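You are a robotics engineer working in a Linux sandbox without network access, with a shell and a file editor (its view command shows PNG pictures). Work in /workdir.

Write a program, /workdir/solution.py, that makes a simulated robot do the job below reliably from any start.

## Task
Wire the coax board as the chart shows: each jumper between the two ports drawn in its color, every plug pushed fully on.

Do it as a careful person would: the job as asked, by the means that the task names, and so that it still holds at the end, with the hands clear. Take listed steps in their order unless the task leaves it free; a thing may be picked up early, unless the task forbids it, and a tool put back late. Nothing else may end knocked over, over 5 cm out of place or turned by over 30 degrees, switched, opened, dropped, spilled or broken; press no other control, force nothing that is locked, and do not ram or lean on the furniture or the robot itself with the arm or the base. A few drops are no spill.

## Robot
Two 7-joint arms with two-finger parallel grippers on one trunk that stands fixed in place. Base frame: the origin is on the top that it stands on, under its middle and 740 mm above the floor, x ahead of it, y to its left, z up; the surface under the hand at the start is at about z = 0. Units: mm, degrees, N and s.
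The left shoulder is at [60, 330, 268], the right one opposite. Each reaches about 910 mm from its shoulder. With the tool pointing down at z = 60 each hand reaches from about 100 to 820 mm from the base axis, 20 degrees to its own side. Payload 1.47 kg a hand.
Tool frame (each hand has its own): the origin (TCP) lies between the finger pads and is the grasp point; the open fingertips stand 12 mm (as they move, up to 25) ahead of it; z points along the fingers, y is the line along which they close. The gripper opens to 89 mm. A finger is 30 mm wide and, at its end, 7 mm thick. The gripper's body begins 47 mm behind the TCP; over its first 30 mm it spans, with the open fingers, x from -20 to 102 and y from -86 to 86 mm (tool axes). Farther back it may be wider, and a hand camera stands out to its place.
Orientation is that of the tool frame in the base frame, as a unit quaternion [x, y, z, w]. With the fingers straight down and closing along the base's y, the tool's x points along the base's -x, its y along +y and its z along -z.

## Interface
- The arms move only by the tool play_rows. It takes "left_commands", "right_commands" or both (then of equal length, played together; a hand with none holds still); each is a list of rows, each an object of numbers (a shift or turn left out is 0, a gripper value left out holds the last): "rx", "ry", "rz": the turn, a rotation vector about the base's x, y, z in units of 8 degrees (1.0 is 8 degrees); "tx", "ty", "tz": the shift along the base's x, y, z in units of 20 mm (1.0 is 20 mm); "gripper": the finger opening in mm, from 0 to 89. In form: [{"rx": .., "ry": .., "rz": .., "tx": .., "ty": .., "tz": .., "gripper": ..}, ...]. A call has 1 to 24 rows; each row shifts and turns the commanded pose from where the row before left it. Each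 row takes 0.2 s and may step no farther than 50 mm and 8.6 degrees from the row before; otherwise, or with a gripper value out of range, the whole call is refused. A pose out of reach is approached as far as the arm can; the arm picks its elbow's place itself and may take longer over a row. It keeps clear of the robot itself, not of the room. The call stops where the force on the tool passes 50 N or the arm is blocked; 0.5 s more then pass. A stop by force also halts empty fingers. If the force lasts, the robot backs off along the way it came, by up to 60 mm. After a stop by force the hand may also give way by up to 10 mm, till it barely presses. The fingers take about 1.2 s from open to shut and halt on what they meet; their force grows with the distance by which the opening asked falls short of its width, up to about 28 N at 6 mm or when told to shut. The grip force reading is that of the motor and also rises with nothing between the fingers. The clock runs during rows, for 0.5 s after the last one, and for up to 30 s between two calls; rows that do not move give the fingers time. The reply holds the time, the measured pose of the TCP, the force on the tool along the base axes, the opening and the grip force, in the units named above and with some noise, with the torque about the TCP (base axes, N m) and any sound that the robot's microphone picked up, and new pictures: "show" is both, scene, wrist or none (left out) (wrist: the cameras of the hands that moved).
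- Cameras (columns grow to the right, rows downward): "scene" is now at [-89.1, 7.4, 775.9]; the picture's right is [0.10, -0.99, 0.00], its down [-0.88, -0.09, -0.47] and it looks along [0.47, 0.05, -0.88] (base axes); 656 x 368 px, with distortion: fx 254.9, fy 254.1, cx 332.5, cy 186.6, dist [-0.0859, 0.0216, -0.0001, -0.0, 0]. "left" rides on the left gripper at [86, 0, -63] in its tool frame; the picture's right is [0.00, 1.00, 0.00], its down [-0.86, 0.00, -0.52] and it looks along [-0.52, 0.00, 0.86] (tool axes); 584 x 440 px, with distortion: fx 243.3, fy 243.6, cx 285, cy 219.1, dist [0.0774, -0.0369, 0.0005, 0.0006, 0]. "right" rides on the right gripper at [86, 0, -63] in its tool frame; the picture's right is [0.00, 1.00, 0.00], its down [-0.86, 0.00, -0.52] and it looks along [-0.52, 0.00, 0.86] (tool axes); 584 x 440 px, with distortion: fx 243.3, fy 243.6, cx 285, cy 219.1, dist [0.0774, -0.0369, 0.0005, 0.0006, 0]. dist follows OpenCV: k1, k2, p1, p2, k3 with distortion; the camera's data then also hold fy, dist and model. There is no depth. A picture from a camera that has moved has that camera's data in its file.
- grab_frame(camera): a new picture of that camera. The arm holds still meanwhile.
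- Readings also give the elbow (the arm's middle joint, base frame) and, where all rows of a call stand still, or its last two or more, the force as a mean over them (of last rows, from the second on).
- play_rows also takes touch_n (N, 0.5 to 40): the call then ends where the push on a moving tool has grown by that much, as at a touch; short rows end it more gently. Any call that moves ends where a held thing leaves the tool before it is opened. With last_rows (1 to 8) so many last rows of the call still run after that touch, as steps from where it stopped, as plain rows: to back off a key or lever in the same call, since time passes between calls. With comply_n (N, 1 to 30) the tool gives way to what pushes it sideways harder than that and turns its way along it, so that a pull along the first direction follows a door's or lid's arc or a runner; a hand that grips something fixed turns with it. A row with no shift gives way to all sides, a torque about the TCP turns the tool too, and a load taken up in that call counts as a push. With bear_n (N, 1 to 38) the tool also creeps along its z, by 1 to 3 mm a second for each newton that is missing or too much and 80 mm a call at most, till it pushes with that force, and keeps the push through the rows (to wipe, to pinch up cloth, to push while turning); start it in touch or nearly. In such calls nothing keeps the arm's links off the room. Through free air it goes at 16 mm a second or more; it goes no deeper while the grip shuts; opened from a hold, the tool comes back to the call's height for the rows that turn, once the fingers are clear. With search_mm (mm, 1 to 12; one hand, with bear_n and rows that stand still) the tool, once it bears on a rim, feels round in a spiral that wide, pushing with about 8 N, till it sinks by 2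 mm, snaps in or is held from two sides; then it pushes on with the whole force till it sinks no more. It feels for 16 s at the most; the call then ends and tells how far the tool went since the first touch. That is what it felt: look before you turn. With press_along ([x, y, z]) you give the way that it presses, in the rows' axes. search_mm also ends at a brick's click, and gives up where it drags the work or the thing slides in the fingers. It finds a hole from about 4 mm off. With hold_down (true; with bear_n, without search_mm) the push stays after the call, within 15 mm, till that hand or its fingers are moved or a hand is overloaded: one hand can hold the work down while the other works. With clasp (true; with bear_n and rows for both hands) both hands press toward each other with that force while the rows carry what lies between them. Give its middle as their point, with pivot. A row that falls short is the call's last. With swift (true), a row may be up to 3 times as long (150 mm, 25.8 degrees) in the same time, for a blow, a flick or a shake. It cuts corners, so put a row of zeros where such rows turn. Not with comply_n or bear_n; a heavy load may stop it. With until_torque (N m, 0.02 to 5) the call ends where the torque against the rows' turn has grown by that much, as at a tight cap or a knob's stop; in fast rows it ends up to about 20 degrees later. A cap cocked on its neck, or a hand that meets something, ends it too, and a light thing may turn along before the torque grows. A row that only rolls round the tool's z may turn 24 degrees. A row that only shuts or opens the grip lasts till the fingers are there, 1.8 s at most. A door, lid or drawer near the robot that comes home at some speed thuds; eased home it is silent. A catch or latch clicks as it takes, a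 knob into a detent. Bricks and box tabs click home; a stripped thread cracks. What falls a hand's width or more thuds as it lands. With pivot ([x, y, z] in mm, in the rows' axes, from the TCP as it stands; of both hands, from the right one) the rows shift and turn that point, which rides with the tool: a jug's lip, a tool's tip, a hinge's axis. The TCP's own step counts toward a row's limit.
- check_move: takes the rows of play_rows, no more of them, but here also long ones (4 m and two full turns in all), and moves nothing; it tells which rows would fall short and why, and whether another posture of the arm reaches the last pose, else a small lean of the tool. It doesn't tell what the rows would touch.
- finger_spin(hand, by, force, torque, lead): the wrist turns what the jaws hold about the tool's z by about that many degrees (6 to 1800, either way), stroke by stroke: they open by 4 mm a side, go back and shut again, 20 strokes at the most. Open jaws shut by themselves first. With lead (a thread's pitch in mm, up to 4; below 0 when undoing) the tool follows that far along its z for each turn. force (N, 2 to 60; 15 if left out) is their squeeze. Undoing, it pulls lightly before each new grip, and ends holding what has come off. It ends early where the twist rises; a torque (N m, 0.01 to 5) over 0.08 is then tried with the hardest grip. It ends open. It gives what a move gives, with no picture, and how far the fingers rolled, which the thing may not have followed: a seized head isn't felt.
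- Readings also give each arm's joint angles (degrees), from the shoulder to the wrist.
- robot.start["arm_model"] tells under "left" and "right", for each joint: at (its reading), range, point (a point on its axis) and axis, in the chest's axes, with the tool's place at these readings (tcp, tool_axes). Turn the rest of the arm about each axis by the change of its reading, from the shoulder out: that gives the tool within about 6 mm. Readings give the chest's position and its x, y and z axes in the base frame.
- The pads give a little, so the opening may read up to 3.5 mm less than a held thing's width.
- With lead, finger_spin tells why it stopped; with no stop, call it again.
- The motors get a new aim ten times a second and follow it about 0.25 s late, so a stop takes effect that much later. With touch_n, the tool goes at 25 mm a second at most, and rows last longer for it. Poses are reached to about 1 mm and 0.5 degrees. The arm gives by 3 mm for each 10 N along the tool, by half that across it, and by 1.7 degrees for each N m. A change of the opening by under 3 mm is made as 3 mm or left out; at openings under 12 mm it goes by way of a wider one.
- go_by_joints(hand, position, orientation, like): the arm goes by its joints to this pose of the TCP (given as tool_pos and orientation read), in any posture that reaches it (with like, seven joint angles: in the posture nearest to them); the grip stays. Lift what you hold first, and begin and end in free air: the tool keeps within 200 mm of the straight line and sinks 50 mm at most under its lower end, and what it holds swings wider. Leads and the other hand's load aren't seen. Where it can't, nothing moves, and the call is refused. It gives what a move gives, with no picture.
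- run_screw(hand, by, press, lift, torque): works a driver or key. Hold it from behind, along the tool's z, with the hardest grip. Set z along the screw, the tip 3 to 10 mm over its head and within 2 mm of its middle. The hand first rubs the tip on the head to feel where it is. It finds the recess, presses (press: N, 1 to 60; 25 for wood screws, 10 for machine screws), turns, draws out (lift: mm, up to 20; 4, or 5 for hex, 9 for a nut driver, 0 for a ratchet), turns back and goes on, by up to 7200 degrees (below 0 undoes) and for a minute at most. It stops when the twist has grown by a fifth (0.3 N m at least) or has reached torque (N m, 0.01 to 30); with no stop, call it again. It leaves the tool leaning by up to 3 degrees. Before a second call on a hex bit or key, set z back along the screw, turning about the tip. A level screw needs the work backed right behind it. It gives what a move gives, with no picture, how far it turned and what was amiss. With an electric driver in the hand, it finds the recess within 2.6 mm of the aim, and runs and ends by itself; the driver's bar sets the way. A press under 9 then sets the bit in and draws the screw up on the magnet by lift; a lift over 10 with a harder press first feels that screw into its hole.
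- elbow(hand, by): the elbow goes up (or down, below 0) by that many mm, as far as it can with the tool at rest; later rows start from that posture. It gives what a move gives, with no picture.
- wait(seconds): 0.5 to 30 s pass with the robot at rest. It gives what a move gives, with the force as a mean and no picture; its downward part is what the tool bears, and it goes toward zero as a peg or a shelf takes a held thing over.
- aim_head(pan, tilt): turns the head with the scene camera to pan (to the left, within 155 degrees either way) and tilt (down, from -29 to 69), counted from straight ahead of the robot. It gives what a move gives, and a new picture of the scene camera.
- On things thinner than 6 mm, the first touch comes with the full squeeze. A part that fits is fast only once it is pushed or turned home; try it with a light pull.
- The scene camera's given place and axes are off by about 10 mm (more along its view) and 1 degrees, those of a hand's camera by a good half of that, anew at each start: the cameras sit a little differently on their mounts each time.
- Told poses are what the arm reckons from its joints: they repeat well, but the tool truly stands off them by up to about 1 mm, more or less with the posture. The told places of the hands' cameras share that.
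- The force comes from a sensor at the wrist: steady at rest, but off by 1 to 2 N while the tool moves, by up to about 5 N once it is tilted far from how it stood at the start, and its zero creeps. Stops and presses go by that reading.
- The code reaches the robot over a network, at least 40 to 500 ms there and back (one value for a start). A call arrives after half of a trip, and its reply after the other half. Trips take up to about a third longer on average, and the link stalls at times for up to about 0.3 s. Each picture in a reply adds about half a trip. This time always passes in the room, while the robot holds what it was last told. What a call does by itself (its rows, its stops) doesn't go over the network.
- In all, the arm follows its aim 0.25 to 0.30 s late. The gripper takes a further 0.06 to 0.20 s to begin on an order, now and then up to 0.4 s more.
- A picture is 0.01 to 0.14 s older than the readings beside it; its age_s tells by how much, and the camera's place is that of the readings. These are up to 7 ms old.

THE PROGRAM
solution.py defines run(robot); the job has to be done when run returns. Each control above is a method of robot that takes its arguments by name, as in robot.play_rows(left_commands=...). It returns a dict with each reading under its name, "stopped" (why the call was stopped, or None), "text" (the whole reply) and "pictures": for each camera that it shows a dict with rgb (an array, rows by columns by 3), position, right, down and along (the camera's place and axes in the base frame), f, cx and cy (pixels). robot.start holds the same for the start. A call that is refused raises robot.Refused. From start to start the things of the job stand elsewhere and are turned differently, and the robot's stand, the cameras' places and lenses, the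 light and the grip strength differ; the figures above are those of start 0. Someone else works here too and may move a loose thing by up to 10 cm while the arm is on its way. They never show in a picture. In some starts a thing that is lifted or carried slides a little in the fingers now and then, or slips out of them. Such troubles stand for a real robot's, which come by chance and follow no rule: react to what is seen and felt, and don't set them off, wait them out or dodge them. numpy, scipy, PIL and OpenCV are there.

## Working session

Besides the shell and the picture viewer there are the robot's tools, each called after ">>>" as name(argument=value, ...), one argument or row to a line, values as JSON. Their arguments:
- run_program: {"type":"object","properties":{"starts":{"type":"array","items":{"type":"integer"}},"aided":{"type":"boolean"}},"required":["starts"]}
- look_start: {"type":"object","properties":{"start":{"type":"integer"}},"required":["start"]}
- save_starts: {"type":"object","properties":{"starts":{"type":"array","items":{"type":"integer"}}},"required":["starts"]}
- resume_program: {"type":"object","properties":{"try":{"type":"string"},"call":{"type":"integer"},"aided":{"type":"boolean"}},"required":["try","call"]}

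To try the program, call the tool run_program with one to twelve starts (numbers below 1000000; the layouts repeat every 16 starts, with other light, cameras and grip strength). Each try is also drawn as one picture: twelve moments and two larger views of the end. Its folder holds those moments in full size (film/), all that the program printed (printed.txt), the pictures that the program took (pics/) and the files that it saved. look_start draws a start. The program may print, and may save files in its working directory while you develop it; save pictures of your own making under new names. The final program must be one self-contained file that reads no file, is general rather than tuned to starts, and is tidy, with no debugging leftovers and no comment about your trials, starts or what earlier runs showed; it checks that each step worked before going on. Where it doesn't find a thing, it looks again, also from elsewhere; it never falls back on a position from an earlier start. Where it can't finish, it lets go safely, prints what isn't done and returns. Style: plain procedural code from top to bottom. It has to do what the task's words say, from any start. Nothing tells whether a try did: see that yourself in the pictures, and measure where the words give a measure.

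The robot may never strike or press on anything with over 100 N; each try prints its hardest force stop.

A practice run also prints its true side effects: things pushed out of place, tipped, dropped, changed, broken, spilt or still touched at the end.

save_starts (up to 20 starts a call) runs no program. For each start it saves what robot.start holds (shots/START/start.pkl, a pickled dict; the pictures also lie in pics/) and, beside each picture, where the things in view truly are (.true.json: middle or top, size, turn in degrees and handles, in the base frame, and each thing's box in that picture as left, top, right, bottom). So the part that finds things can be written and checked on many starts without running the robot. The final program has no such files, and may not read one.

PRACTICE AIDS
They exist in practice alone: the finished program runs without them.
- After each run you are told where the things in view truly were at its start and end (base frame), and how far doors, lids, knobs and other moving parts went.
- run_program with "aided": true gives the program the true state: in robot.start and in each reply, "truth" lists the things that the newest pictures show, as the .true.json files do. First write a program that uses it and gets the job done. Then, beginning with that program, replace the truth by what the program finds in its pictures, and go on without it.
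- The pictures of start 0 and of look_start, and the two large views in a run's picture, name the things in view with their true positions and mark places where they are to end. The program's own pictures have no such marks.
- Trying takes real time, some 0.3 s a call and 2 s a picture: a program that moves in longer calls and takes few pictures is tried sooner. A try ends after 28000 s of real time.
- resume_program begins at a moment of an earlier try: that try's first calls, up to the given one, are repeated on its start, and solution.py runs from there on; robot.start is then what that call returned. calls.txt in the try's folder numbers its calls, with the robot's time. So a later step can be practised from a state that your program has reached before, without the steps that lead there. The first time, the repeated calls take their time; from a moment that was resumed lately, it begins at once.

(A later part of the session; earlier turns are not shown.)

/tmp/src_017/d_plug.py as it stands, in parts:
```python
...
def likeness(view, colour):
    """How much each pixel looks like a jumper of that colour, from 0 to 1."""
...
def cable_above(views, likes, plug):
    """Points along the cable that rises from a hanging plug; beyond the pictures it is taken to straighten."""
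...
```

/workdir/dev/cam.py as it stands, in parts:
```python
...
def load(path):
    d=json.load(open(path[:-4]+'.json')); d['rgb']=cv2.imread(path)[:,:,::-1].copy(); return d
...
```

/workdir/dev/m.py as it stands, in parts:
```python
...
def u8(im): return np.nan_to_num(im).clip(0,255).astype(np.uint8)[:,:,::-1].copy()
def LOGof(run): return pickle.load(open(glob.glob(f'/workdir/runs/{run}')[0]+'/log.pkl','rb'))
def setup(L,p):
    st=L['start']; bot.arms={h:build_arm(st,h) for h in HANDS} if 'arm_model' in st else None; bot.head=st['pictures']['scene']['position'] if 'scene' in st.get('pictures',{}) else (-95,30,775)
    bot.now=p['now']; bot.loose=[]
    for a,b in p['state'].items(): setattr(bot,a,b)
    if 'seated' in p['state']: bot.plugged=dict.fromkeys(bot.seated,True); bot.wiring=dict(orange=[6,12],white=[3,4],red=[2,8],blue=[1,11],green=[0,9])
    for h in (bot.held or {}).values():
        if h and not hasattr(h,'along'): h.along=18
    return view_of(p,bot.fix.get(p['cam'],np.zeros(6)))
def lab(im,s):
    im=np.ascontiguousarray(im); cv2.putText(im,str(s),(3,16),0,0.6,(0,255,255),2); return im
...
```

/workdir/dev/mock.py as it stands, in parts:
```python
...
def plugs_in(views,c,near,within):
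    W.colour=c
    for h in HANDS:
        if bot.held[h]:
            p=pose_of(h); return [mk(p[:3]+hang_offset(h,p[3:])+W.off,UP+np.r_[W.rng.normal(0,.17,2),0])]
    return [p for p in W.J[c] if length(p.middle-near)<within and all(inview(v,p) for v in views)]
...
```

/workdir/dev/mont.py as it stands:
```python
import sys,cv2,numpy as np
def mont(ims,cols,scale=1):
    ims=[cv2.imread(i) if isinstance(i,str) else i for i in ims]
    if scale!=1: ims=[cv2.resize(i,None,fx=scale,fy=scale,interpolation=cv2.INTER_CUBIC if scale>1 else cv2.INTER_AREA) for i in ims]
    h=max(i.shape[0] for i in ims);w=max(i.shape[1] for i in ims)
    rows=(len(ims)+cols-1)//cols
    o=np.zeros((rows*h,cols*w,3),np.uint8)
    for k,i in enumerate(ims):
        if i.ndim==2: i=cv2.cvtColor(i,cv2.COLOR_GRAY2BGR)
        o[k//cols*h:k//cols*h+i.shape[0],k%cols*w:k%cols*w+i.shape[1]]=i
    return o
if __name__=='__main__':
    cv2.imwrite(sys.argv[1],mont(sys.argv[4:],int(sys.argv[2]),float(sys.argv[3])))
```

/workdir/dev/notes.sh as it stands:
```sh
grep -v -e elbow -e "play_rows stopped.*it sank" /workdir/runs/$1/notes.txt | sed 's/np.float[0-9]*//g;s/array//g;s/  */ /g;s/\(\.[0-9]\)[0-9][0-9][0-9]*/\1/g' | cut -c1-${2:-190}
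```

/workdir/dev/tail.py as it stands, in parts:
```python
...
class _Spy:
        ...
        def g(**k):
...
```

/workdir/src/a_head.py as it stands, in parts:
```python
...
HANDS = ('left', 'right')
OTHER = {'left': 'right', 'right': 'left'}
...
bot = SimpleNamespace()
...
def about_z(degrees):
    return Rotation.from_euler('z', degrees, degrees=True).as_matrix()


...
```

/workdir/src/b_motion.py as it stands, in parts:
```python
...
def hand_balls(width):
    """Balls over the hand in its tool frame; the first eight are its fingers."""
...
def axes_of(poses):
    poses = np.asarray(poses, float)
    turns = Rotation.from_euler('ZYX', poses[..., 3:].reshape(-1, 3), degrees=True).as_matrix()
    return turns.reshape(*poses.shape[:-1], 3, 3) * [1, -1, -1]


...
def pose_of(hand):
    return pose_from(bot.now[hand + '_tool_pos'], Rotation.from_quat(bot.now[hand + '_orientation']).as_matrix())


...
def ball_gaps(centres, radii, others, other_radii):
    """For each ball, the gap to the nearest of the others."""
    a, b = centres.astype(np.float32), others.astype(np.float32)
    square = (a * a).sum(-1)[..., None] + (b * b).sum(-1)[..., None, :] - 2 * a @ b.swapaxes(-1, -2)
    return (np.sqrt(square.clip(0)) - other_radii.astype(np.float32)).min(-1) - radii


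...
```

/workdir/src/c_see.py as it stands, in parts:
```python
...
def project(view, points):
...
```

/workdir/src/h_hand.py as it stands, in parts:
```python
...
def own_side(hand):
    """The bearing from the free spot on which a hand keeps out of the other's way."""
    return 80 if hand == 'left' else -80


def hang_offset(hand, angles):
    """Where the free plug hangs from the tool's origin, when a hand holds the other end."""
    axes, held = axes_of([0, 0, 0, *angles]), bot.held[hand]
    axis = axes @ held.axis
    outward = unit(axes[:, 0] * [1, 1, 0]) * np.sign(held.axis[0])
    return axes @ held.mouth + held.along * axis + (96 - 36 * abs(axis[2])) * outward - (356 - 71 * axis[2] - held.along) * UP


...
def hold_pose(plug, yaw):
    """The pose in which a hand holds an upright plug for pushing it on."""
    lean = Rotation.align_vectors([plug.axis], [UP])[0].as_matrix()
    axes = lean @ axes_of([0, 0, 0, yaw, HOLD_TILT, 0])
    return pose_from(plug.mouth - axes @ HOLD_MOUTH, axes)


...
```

View /workdir/dev/a.png

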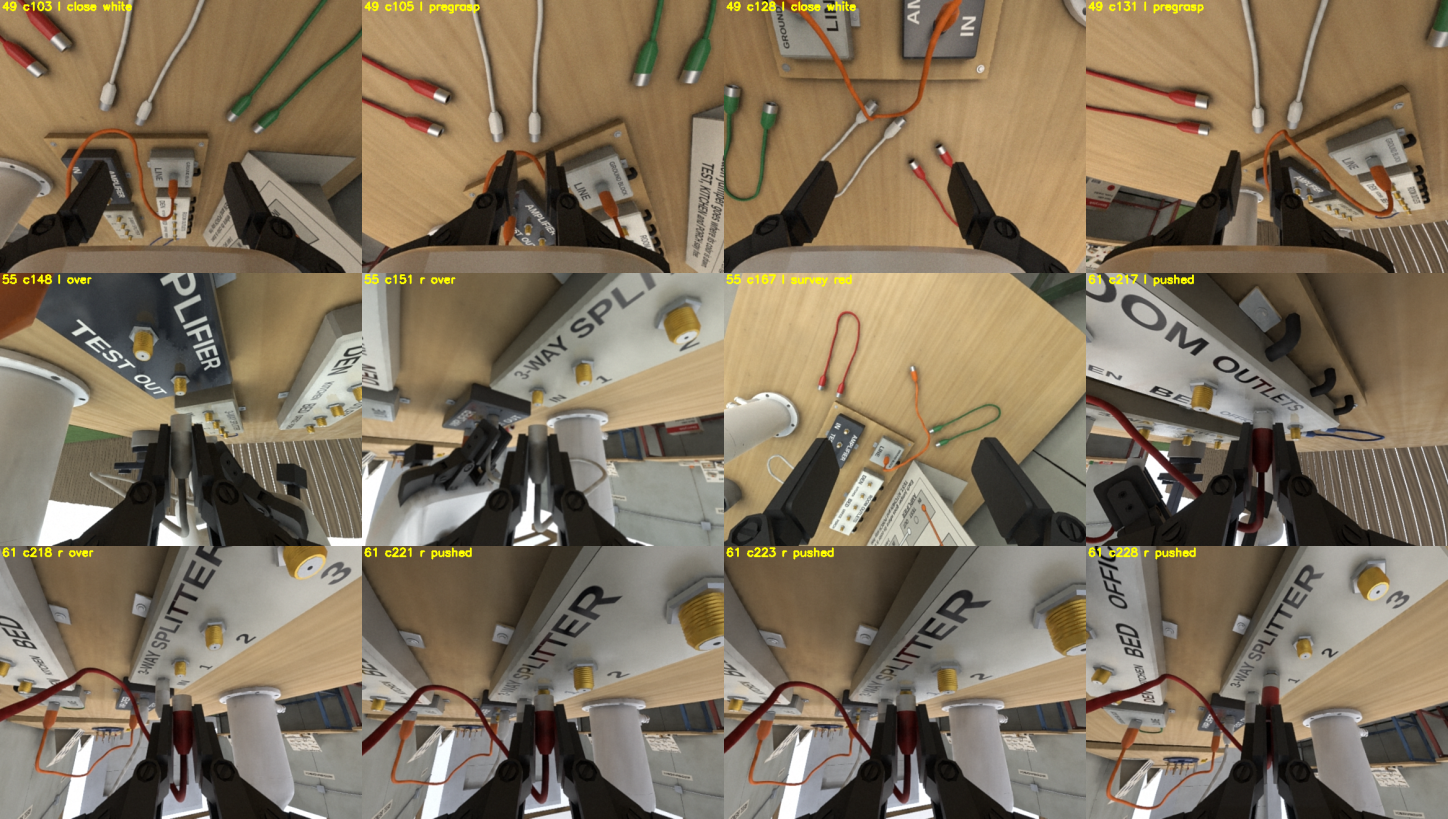

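```bash
cd /workdir/dev; cat > t21.py <<'E'
from m import *
rows=[]
for run in sorted(glob.glob('/workdir/runs/01[789]_*')+glob.glob('/workdir/runs/02*')):
    try: L=pickle.load(open(run+'/log.pkl','rb'))
    except Exception: continue
    prev=None
    for c,name,k,r in L['replies']:
        if name=='grab_frame': continue
        if k.get('search_mm')==5:
            h='left' if 'left hand' in r['text'][:300] or abs(r['left_tool_pos'][2]-prev['left_tool_pos'][2])>2 else 'right'
            bot.now=prev; a=pose_of(h); bot.now=r; b=pose_of(h)
            d=Rotation.from_matrix(axes_of(b)@axes_of(a).T).as_rotvec(degrees=True)@about_z(a[3])
            rows.append((run[-11:],h,'snap' in str(r.get('heard')),d,b[2]-a[2],a[3],r[h+'_width']))
        prev=r
for h in HANDS:
    for s in (True,False):
        D=np.array([np.r_[r[3],r[4]] for r in rows if r[1]==h and r[2]==s]); print(h,s,len(D),D.mean(0),D.std(0))
for r in rows:
    if not r[2]: print(r[0],r[1],r[3],round(r[4],1),round(r[5]),r[6])
E
python3 t21.py; sh notes.sh 018_start48 200 | awk -F'[[ ]' '$2>700' | grep -v TROUBLE | grep -v '^$' | head -24; python3 - <<'E'
from m import *
L=LOGof('018_start48')
P=[p for p in L['pics'] if p['call']>2850 and p['tag'].startswith(('survey','close r','pregr'))]
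print(len(P)); cv2.imwrite('a.png',mont([lab(u8(p['rgb']),f"c{p['call']} {p['cam'][0]} {p['tag']}") for p in P[:12]],4,.62))
E
```

```text
left True 97 [  0.31   1.82  -0.36 -14.53] [0.72 0.9  0.36 0.87]
left False 4 [ -0.79   1.    -0.45 -12.55] [0.93 1.03 0.46 1.86]
right True 88 [ -0.09   1.44   0.49 -14.85] [0.71 0.72 0.3  0.94]
right False 13 [  1.26   2.34   0.4  -11.12] [0.42 1.56 0.48 1.29]
017_start33 right [1.41 3.05 0.11] -12.0 -65 14.4
017_start38 right [1.79 2.76 0.45] -9.8 -50 14.4
017_start39 right [1.53 2.91 0.59] -10.0 -50 14.4
017_start41 right [ 0.63 -0.07  1.41] -10.2 -50 14.0
017_start42 right [1.75 2.58 0.68] -9.8 -65 14.0
018_start48 left [0.6  2.19 0.08] -15.4 80 13.9
018_start48 right [ 1.43  2.41 -0.49] -9.8 -79 13.6
018_start48 right [ 0.9   5.79 -0.17] -13.6 -64 13.6
018_start53 right [0.87 0.13 0.79] -11.6 -50 14.1
018_start53 right [1.69 2.35 0.06] -13.2 -65 14.1
018_start53 right [1.36 3.01 0.25] -10.7 -65 14.4
018_start55 left [-1.71  0.01 -0.9 ] -13.0 65 14.1
018_start59 right [ 1.15 -0.14  0.86] -11.7 -50 13.5
018_start61 left [-0.47 -0.06 -0.92] -11.1 50 14.3
018_start61 right [1.48 2.27 0.57] -10.0 -65 13.5
018_start62 left [-1.56  1.86 -0.06] -10.7 65 14.8
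018_start63 right [0.44 3.42 0.11] -12.2 -65 14.8
[709 2114s] pick right ason)
<run_path>.Trouble: there is no clear way for the arm
[710 2121s] pick left ason)
<run_path>.Trouble: there is no clear way for the arm
[767 2310s] close blue [(([168.89, -51.51, 7.66]), ([-0.26, -0.97, 0.03]), (1.0), (1.0)), (([215.44, -63.35, 7.24]), ([-0.26, -0.97, 0.03]), (1.0), (1.0))]
[769 2317s] pregrasp 18 75.1 0 [0.5 0.22 0.01] 0.9 0.9 ((0.0), ([-0., 0., 0.]))
[772 2322s] picked 0.6 14.8 27.5
[781 2355s] hang left [172.22 -19.5 97.1 ] [ 187.7 -106.2 420.3 -80.19 25.2 -0.39] [(([156.8 , -15.72, 95.44]), ([0.06, 0.06, 1. ]), (0.9), (0.91))]
[781 2355s] near 65 3.1
[783 2359s] hang3 [-0.18 -0.15 -0.39] [0.07 0.07 1. ] 0.8 0.9
[785 2364s] took 14.5 27.5
[795 2384s] hang right [172.9 -20.29 98.1 ] [184.1 43.4 385.2 80.05 24.68 0.07] [(([173.06, -9.15, 98.34]), ([-0.07, -0.02, 1. ]), (0.98), (1.0))]
[795 2384s] near 10 13.1
[797 2390s] hang3 [-0.13 -0.17 0.34] [-0.07 -0.02 1. ] 0.9 0.9
[799 2394s] took 14.5 27.7
[801 2399s] ports [470.66 151.55 75.22 80. 38.21 0. ] [280.35 126.26 74.37 -50. 38.08 0. ]
[806 2414s] push left 28 5 [469.74 145.05 41.31] [79.75 40.15 1.27] 14.5 snap [0.8, 1.4, -8.0]
[809 2425s] push right 28 5 [278.21 128.39 38.69] [-50.12 40.01 -1.47] 13.6 snap [4.2, -3.7, -10.6]
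[826 2469s] close green [(([689.67, 202.92, 6.79]), ([0.68, 0.74, 0.01]), (0.9), (0.9)), (([725.11, 171.37, 7.08]), ([ 0.72, 0.7 , -0.06]), (0.95), (0.76))]
[828 2473s] pregrasp 18 47.3 20 [-0.65 0.37 -0. ] 0.9 0.9 ((0.0), ([ 0., -0., 0.]))
[831 2478s] picked 0.1 14.8 27.6
[839 2507s] hang right [171.82 -19.7 97.33] [186.8 64.6 402.2 -99.96 -25.13 -0.44] [(([157.45, -28.43, 99.12]), ([ 0.05, -0.09, 0.99]), (0.92), (0.93))]
[839 2507s] near -50 5.2
[841 2510s] hang3 [-0.06 -0.3 0.3 ] [ 0.05 -0.08 1. ] 0.9 0.8
27
```

View /workdir/dev/a.png

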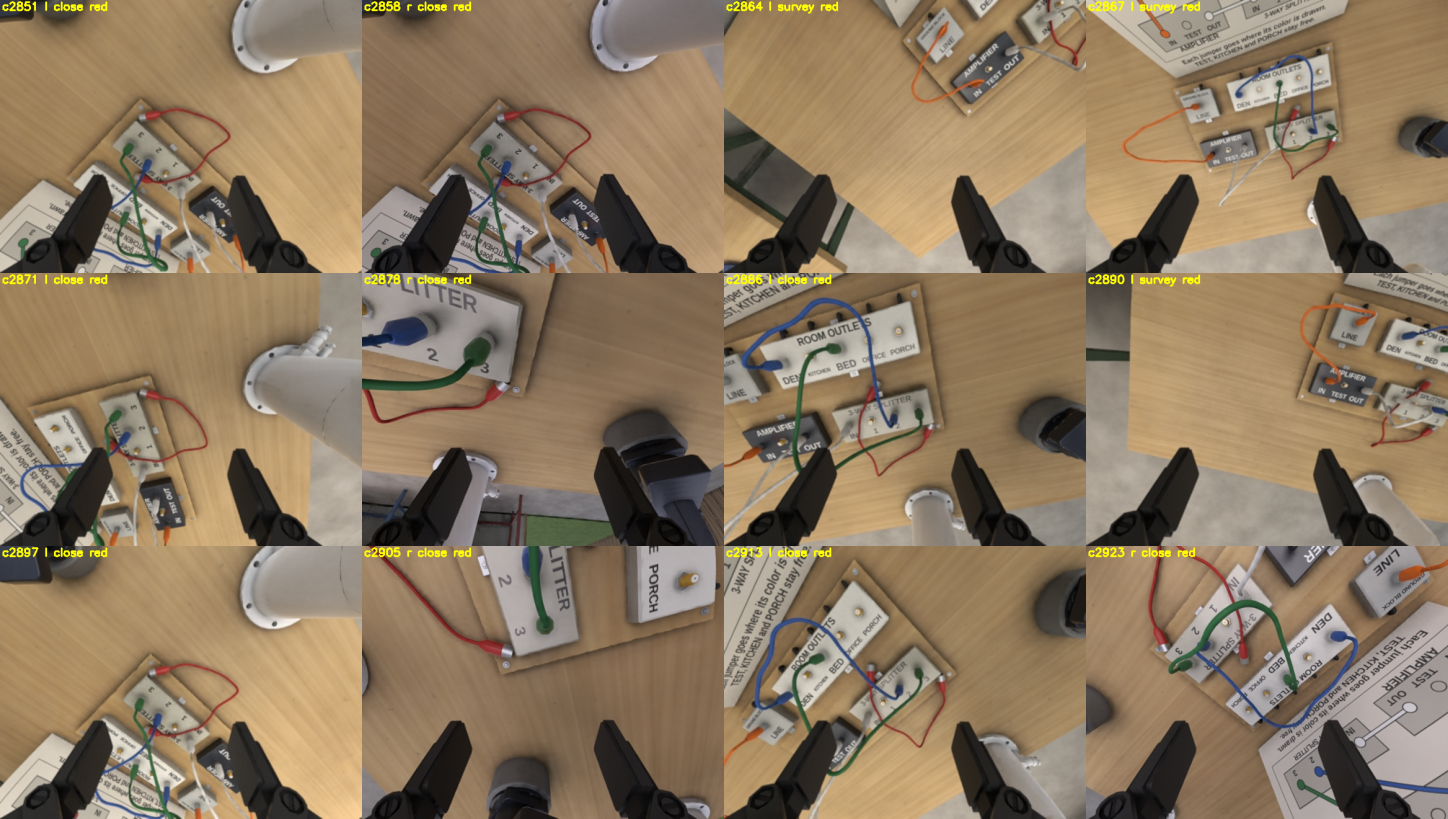

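```bash
cd /workdir/dev; for s in 48 49 53 54 55 57 58 59 60 61 62 63; do echo -n "$s: "; grep -E "\] near " ../runs/018_start$s/notes.txt | awk '{printf "%s/%.0f ", $4,$5}'; echo; done; for s in 48 49 53 54 55 57 58 59 60 61 62 63; do echo -n "$s: "; grep -E "\] hang3 " ../runs/018_start$s/notes.txt | awk '{printf "%.0f ", 100*$NF}'; echo; done; grep -h "] hang " ../runs/018_start{53,57,60}/notes.txt | cut -c1-150 | sed -n '1,2p;11,12p;21,22p'; cat mock_extra.py | head -60; cat mrun.sh
```

```text
48: -50/10 50/21 -50/1 25/8 65/10 -25/12 25/12 80/8 65/3 10/13 -50/5 50/2 
49: 35/1 -50/1 -80/2 -80/2 35/2 65/0 -80/2 80/1 50/1 -50/1 -80/2 65/1 
53: -80/2 65/0 -65/0 50/1 -50/1 50/1 -50/1 50/1 -80/2 65/2 
54: -80/3 80/2 -65/1 50/1 -80/1 65/0 -50/1 50/1 -80/2 80/8 
55: -80/3 95/1 -50/1 -50/1 50/1 -80/3 65/0 -80/2 65/1 -50/1 50/1 -35/1 
57: -65/1 50/1 -80/6 50/1 -80/2 -80/2 50/1 80/2 -80/1 -80/2 50/1 
58: -50/1 50/1 -80/2 50/1 -80/2 65/0 80/1 -65/0 -50/1 50/1 
59: -20/5 65/1 -50/1 50/1 50/1 65/0 -80/2 65/0 80/1 -50/1 -80/2 65/2 
60: 50/1 -50/1 -80/2 50/1 50/1 50/1 50/1 -20/11 65/0 65/2 -80/0 -50/1 50/1 
61: -80/3 80/11 -80/2 50/1 -50/1 50/1 50/1 -50/1 -50/1 50/1 
62: -80/3 65/0 -65/0 50/1 -65/1 50/1 65/3 -80/1 -80/2 65/2 
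63: 35/1 -50/1 -80/0 50/1 -80/2 65/0 -50/1 50/1 -50/1 50/1 
48: 93 96 67 74 63 76 94 99 93 99 88 97 
49: 98 98 66 74 66 71 97 91 98 99 97 98 
53: 99 90 71 70 96 73 100 100 96 95 
54: 92 93 64 69 86 86 98 92 97 91 
55: 95 91 53 78 79 85 90 93 96 99 99 90 
57: 95 94 77 72 59 99 98 95 100 99 96 
58: 96 98 81 78 92 97 92 100 99 100 
59: 87 86 90 61 63 71 97 92 97 97 97 98 
60: 92 97 82 59 62 52 72 94 75 84 95 95 95 
61: 95 95 74 76 97 88 99 95 98 99 
62: 97 95 72 70 81 81 99 97 96 95 
63: 99 97 81 71 95 78 99 92 99 98 
[53 156s] hang right [ 306.73 -111.39   71.2 ] [ 321.4   -27.8   373.9  -100.    -25.42    0.09] [(array([ 289.42, -118.  ,   71.28]), array([ 0.06, -
[68 195s] hang left [ 306.84 -110.75   70.38] [ 318.1  -174.3   356.5   -79.94   25.01   -0.01] [(array([ 308.29, -119.89,   79.29]), array([-0.18,  0
[326 862s] hang left [ 306.78 -110.86   70.75] [ 318.2  -173.8   356.8   -79.64   24.73    0.28] [(array([ 312.44, -112.73,   75.03]), array([-0.12,  
[56 167s] hang right [ 306.12 -111.59   69.08] [ 322.3   -19.2   420.8  -100.13  -24.99    0.33] [(array([ 317.27, -103.65,   80.17]), array([-0.08, -
[311 870s] hang right [ 307.12 -111.15   70.91] [321.6  -25.2  390.4  -99.54 -25.34  -0.1 ] []
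[316 881s] hang right [ 307.12 -111.15   70.91] [321.6  -25.3  390.4  -99.69 -25.26  -0.16] [(array([ 297.48, -106.84,   66.52]), array([ 0.07, -0.06,
import os
cable_above=lambda v,l,p: p.mouth+42*p.axis+np.arange(15)[:,None]*12*unit(p.axis+UP)+np.outer(np.sin(np.arange(15)/5),np.r_[W.rng.uniform(-45,45,2),0])*(os.environ.get('BOW','1')=='1')
finger_room=lambda *a:(0,np.zeros(3))
port_pixel=lambda *a:None
if os.environ.get('WHY'):
    _plan,_follow,_bg=plan,follow,body_gaps
    def follow(hand,paths):
        q,miss=_follow(hand,paths); W.F.append((hand,q,miss,paths)); return q,miss
    def body_gaps(hand,q,*a):
        g=_bg(hand,q,*a)
        if len(g)>12: W.G.append((hand,g))
        return g
    W.F=[];W.G=[];W.said=0
    def plan(*a,**k):
        W.F=[];W.G=[]
        try: return _plan(*a,**k)
        except Trouble as t:
            if W.said!=id(W.rng) and _tb.extract_stack()[-3].name not in ('look_at','look_twice'):
                W.said=id(W.rng); print('WHY',t,[f.name for f in _tb.extract_stack()][-3:-1])
                for h in HANDS: print('  ',h,pose_of(h),np.array(bot.now[h+'_joint angles']))
                for h,q,miss,paths in W.F[:len(a[0])]:
                    lim=bot.arms[h].limits; sp=np.degrees(np.minimum(q-lim[:,0],lim[:,1]-q)).min(1)
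                    ok=(miss<4)&(sp>12).all(1)
                    print('  ',h,'n',len(q),'ok',ok.sum(),'miss',(miss>4).sum(),'limit hits',(sp<12).sum(0),end=' ')
                    k=(miss+(12-sp).clip(0).sum(1)).argmin(); e=length(forward(bot.arms[h],q[k])[0]-paths[k,:,:3]); st=e.argmax() if miss[k]>4 else np.minimum(q[k]-lim[:,0],lim[:,1]-q[k]).min(1).argmin(); print(round(miss[k]),st,len(e),paths[k,st],np.degrees(q[k,st]))
                for h,g in W.G[-len(a[0]):]:
                    n=W.F[-1][1].shape[1]
                    if len(g)%n: continue
                    g=g.reshape(-1,n,g.shape[-1]); k=g.min((1,2)).argmax(); st,b=np.unravel_index(g[k].argmin(),g[k].shape)
                    print('  ',h,'gaps n',len(g),'best',g[k].min().round(),'step',st,'/',n,'ball',b)
            raise
# mrun.sh seeds slip
export OMP_NUM_THREADS=1 OPENBLAS_NUM_THREADS=1
WHY=1 python3 mock.py "range(0,16,2)" "$1" $2 > m0.txt 2>&1 &
WHY=1 python3 mock.py "range(1,16,2)" "$1" $2 > m1.txt 2>&1; wait
cat m0.txt m1.txt | grep -v "^[a-z]* [a-z]" | grep -v -e "^All jumpers" -e TROUBLE -e File -e "\^" -e "seated 10" | sed 's/  */ /g;s/\.//g' | cut -c1-150 | head -${3:-36}
echo troubles; cat m0.txt m1.txt | grep TROUBLE | sed 's/.*TROUBLE [a-z]* //' | sort | uniq -c; echo ok $(cat m0.txt m1.txt | grep -c "seated 10") of $(cat m0.txt m1.txt | grep -c " seated ")
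```

```bash
cd /workdir/dev; cat mock.py
```

```text
import sys,glob,pickle,time,traceback as _tb
exec(''.join(open(f).read() for f in sorted(glob.glob('/workdir/src/[a-z]_*.py'))))
np.set_printoptions(precision=0,suppress=True,linewidth=170)
LAY=pickle.load(open('/workdir/dev/layouts.pkl','rb'))
VERB=len(sys.argv)>4
def tag(s): pass
def note(*a):
    if VERB or a[0] in('TROUBLE','pick'): print('   ',W.calls,*a)
W=SimpleNamespace()
def mk(middle,axis): axis=unit(axis); return SimpleNamespace(mouth=middle-19*axis,axis=axis,middle=np.array(middle,float),match=.9,fit=.95)
def lay(c,ax):
    ax=unit([*ax[:2],0]); s=np.cross(UP,ax)
    return [mk(np.r_[c[:2],7.4]+k*23*s,ax) for k in(-1,1)]
class Robot:
    class Refused(Exception): pass
    def __init__(s,n,seed,slip):
        s.start=pickle.load(open(f'/workdir/shots/{n}/start.pkl','rb')); s.now=dict(s.start,stopped=None,text=''); W.rng=np.random.default_rng(seed); s.slip=slip
        l=LAY[n]; W.board=l['board']; y=l['chart']['yaw']+90; W.chart=np.r_[l['chart']['centre'][:2]-97*toward(y)[:2],y]; W.calls=0; W.rows=0; W.J={}; W.colour=None; W.maxq=np.zeros((2,7)); W.mingap=99; W.off=W.rng.uniform(-18,18,3)
        for c,(mid,ps) in l['J'].items():
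            if mid is not None and len(ps)==2: m=(ps[0]+ps[1])/2; W.J[c]=lay(m+(W.rng.uniform(-25,25,3) if seed else 0),np.array(mid)-m)
            else: W.J[c]=lay(on_board([W.rng.uniform(-60,120),260,0],W.board),toward(W.board[2]+W.rng.uniform(60,120)))
    def wait(s,seconds): return s.now
    def go_by_joints(s,hand,position,orientation,like):
        bot.now=s.now; W.calls+=1; W.rows+=10
        if abs(s.now[hand+'_joint angles'][2])>130: raise s.Refused()
        tcp,fr=forward(bot.arms[hand],np.radians(like)[None])[:2]
        if length(tcp[0]-position)>8: print('   badlike',np.array(like),np.array(s.now[hand+'_joint angles'])); return s.now
        s.now=dict(s.now,**{hand+'_joint angles':np.array(like)}); return s.now
    def elbow(s,hand,by):
        return s.now
        bot.now=s.now; arm=bot.arms[hand]; q=joints_of(hand)[None]; W.calls+=1; W.rows+=10
        for _ in range(400):
            tcp,fr,pts,ax,_=forward(arm,q); J=np.concatenate([np.cross(ax,tcp[:,None]-pts)/300,ax],2)[0].T; nv=np.linalg.svd(J)[2][-1]
            g=np.cross(ax[0,:3],pts[0,3]-pts[0,:3])[:,2]@nv[:3]
            q2=q+.01*np.sign(g)*nv
            if abs(g)<8 or ((q2<arm.limits[:,0]+.1)|(q2>arm.limits[:,1]-.1)).any(): break
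            q=q2
        s.now=dict(s.now,**{hand+'_joint angles':np.degrees(q[0])}); return s.now
    def grab_frame(s,camera):
        p=pose_of(camera); A=axes_of(p); pic=dict(s.start['pictures'][camera]); pic.update(position=p[:3]+A@CAMERA,right=A@[0,1,0],down=A@[-.86,0,-.52],along=A@[-.52,0,.86])
        return dict(s.now,pictures={camera:pic})
    def play_rows(s,**k):
        W.calls+=1; now=dict(s.now,stopped=None,heard=None); bot.now=s.now
        for i,h in enumerate(HANDS):
            rows=k.get(h+'_commands')
            if not rows: continue
            assert len(rows)<=24; W.rows+=len(rows)+3
            p=pose_of(h); pos,A,poses=p[:3].copy(),axes_of(p),[]
            for r in rows:
                t=np.array([r.get(a,0) for a in('tx','ty','tz')])*20; w=np.array([r.get(a,0) for a in('rx','ry','rz')])*8
                assert length(t)<=50 and length(w)<=8.6,(t,w)
                pos=pos+t; A=Rotation.from_rotvec(w,degrees=True).as_matrix()@A; poses.append(pose_from(pos,A))
                if 'gripper' in r:
                    if r['gripper']<10:
                        now[h+'_width']=14.5
                        if W.colour and not bot.held[OTHER[h]]: W.J[W.colour]=[]
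                    else: now[h+'_width']=r['gripper']
            if 'bear_n' in k:
                ok=W.rng.random()>8*s.slip; poses=[shifted(p,-(13 if ok else 7)*UP)]; now['heard']='snap' if ok else None; now['stopped']='sank'
            q,miss=follow(h,np.array([poses+poses[-1:]])); tcp,fr=forward(bot.arms[h],q[0,-1:])[:2]
            if miss[0]>8 and os.environ.get('MISS'): print(np.c_[np.array(poses),np.degrees(q[0,:-1])]); sys.exit()
            if miss[0]>8: print('   miss',h,miss,p,poses[-1],np.degrees(q[0,-1]),[f.name for f in _tb.extract_stack()][-6:-3])
            lim=bot.arms[h].limits
            if ((q[0]<lim[:,0])|(q[0]>lim[:,1])).any(): print('   LIMIT',h,np.degrees(q[0,-1]),[f.name for f in _tb.extract_stack()][-5:-2])
            W.maxq[i]=np.maximum(W.maxq[i],np.degrees(np.abs(q[0]).max(0)))
            now[h+'_tool_pos']=poses[-1][:3]; now[h+'_orientation']=Rotation.from_matrix(axes_of(poses[-1])).as_quat(); now[h+'_joint angles']=np.degrees(q[0,-1])
            if bot.held[h] and len(rows)>3 and now[h+'_width']>10 and W.rng.random()<s.slip:
                now[h+'_width']=0; now['stopped']='slipped'
                if not(bot.held[OTHER[h]] and now[OTHER[h]+'_width']>10): W.J[W.colour]=lay(np.r_[poses[-1][:2],0]+W.rng.uniform(-60,60,3),toward(W.rng.uniform(0,360)))
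        s.now=now; return now
match_board=lambda v:(1,W.board)
match_chart=lambda v:(1,W.chart)
read_chart=lambda v,c:dict(orange=[6,12],white=[3,4],red=[2,8],blue=[1,11],green=[0,9])
fit_camera=lambda p,g:(np.r_[W.board,np.zeros(6)],np.array([5]*len(p)))
white_of=lambda v:np.zeros(2)
likeness=lambda v,c:None
clutter=lambda *a:0
def fit_plug(v,l,g,*a,**k): return mk(g.mouth+19*g.axis,g.axis)
def inview(v,p):
    u=project(v,p.middle); return 10<u[0]<574 and 10<u[1]<330 and unit(p.middle-v.place)[2]<-.45 and not behind_chart(v,p.middle)
lying_plugs=lambda v,c:[p for p in W.J[c] if inview(v,p)]
def plugs_in(views,c,near,within):
    W.colour=c
    for h in HANDS:
        if bot.held[h]:
            p=pose_of(h); return [mk(p[:3]+hang_offset(h,p[3:])+W.off,UP+np.r_[W.rng.normal(0,.17,2),0])]
    return [p for p in W.J[c] if length(p.middle-near)<within and all(inview(v,p) for v in views)]
exec(open('/workdir/dev/mock_extra.py').read())
for n in eval(sys.argv[1]):
  for seed in eval(sys.argv[2]):
    t=time.time(); r=Robot(n,seed,float(sys.argv[3]))
    try: run(r)
    except Exception: print(_tb.format_exc()[-700:])
    print(n,seed,'seated',sum(bot.plugged.values()),'calls',W.calls,'sim',round(W.rows*.2),'cpu',round(time.time()-t),free_spot(),W.maxq[0],W.maxq[1],flush=True)
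```

```bash
cd /workdir/dev; cat > t22.py <<'E'
from m import *
np.set_printoptions(precision=0)
ims=[]
for run,colour,calls in eval(sys.argv[1]):
    L=LOGof(run); P=L['pics']
    for c in calls:
        k=[i for i,p in enumerate(P) if p['call']==c][0]; views=[]
        for p in P[k-1:k+1]:
            v=setup(L,p); v.white=bot.white[p['cam']]; views.append(v)
        hand=P[k]['cam']; holder=OTHER[hand]
        target=pose_of(holder)[:3]+hang_offset(holder,pose_of(holder)[3:])
        plug=plugs_in(views,colour,target,150)[0]; likes=[likeness(v,colour) for v in views]; cable=cable_above(views,likes,plug)
        balls=hand_balls(46)[8:]; g=[]
        for yaw in own_side(hand)+np.arange(-105,106,15):
            grasp=hold_pose(plug,yaw); g.append(ball_gaps((cable-grasp[:3])@axes_of(grasp),0,balls[:,:3],balls[:,3]).min())
        print(run,c,hand,plug.middle,np.array(g)); print((cable-plug.middle)[::2].T)
        for v in views+[setup(L,P[k+1])]:
            im=u8(v.rgb)
            for u in project(v,cable): cv2.circle(im,tuple(np.round(u).astype(int).tolist()),2,(255,0,255),-1)
            ims.append(lab(im,c))
cv2.imwrite('a.png',mont(ims,3,.8))
E
python3 t22.py "[('018_start48','orange',(53,68)),('018_start48','white',(151,))]"
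```

```text
018_start48 53 right [160. -22. 106.] [22. 22. 21. 19. 17. 14. 11.  7.  3. -1. -5. -7. -7. -5. -2.]
[[  1.   4.   8.  13.  21.  29.  41.  52.]
 [ -1.  -1.  -1.  -3.  -8. -11. -17. -22.]
 [ 23.  47.  71.  94. 117. 139. 162. 183.]]
018_start48 68 left [182. -26. 109.] [ -5. -12. -17. -18. -13.  -6.   2.   9.  15.  21.  25.  25.  25.  24.  24.]
[[ -2.  -1.   3.   9.  16.  23.  28.  31.]
 [  2.   2.   2.   7.  15.  23.  28.  32.]
 [ 23.  47.  71.  94. 116. 138. 161. 185.]]
018_start48 151 left [209. -35. 115.] [  1.  -5. -10. -15. -15. -10.  -4.   2.   8.  13.  18.  22.  24.  24.  24.]
[[ -3.  -5.  -3.   1.   6.   9.  11.  12.]
 [  2.   3.   8.  14.  20.  25.  28.  30.]
 [ 23.  46.  70.  94. 117. 139. 163. 187.]]
```

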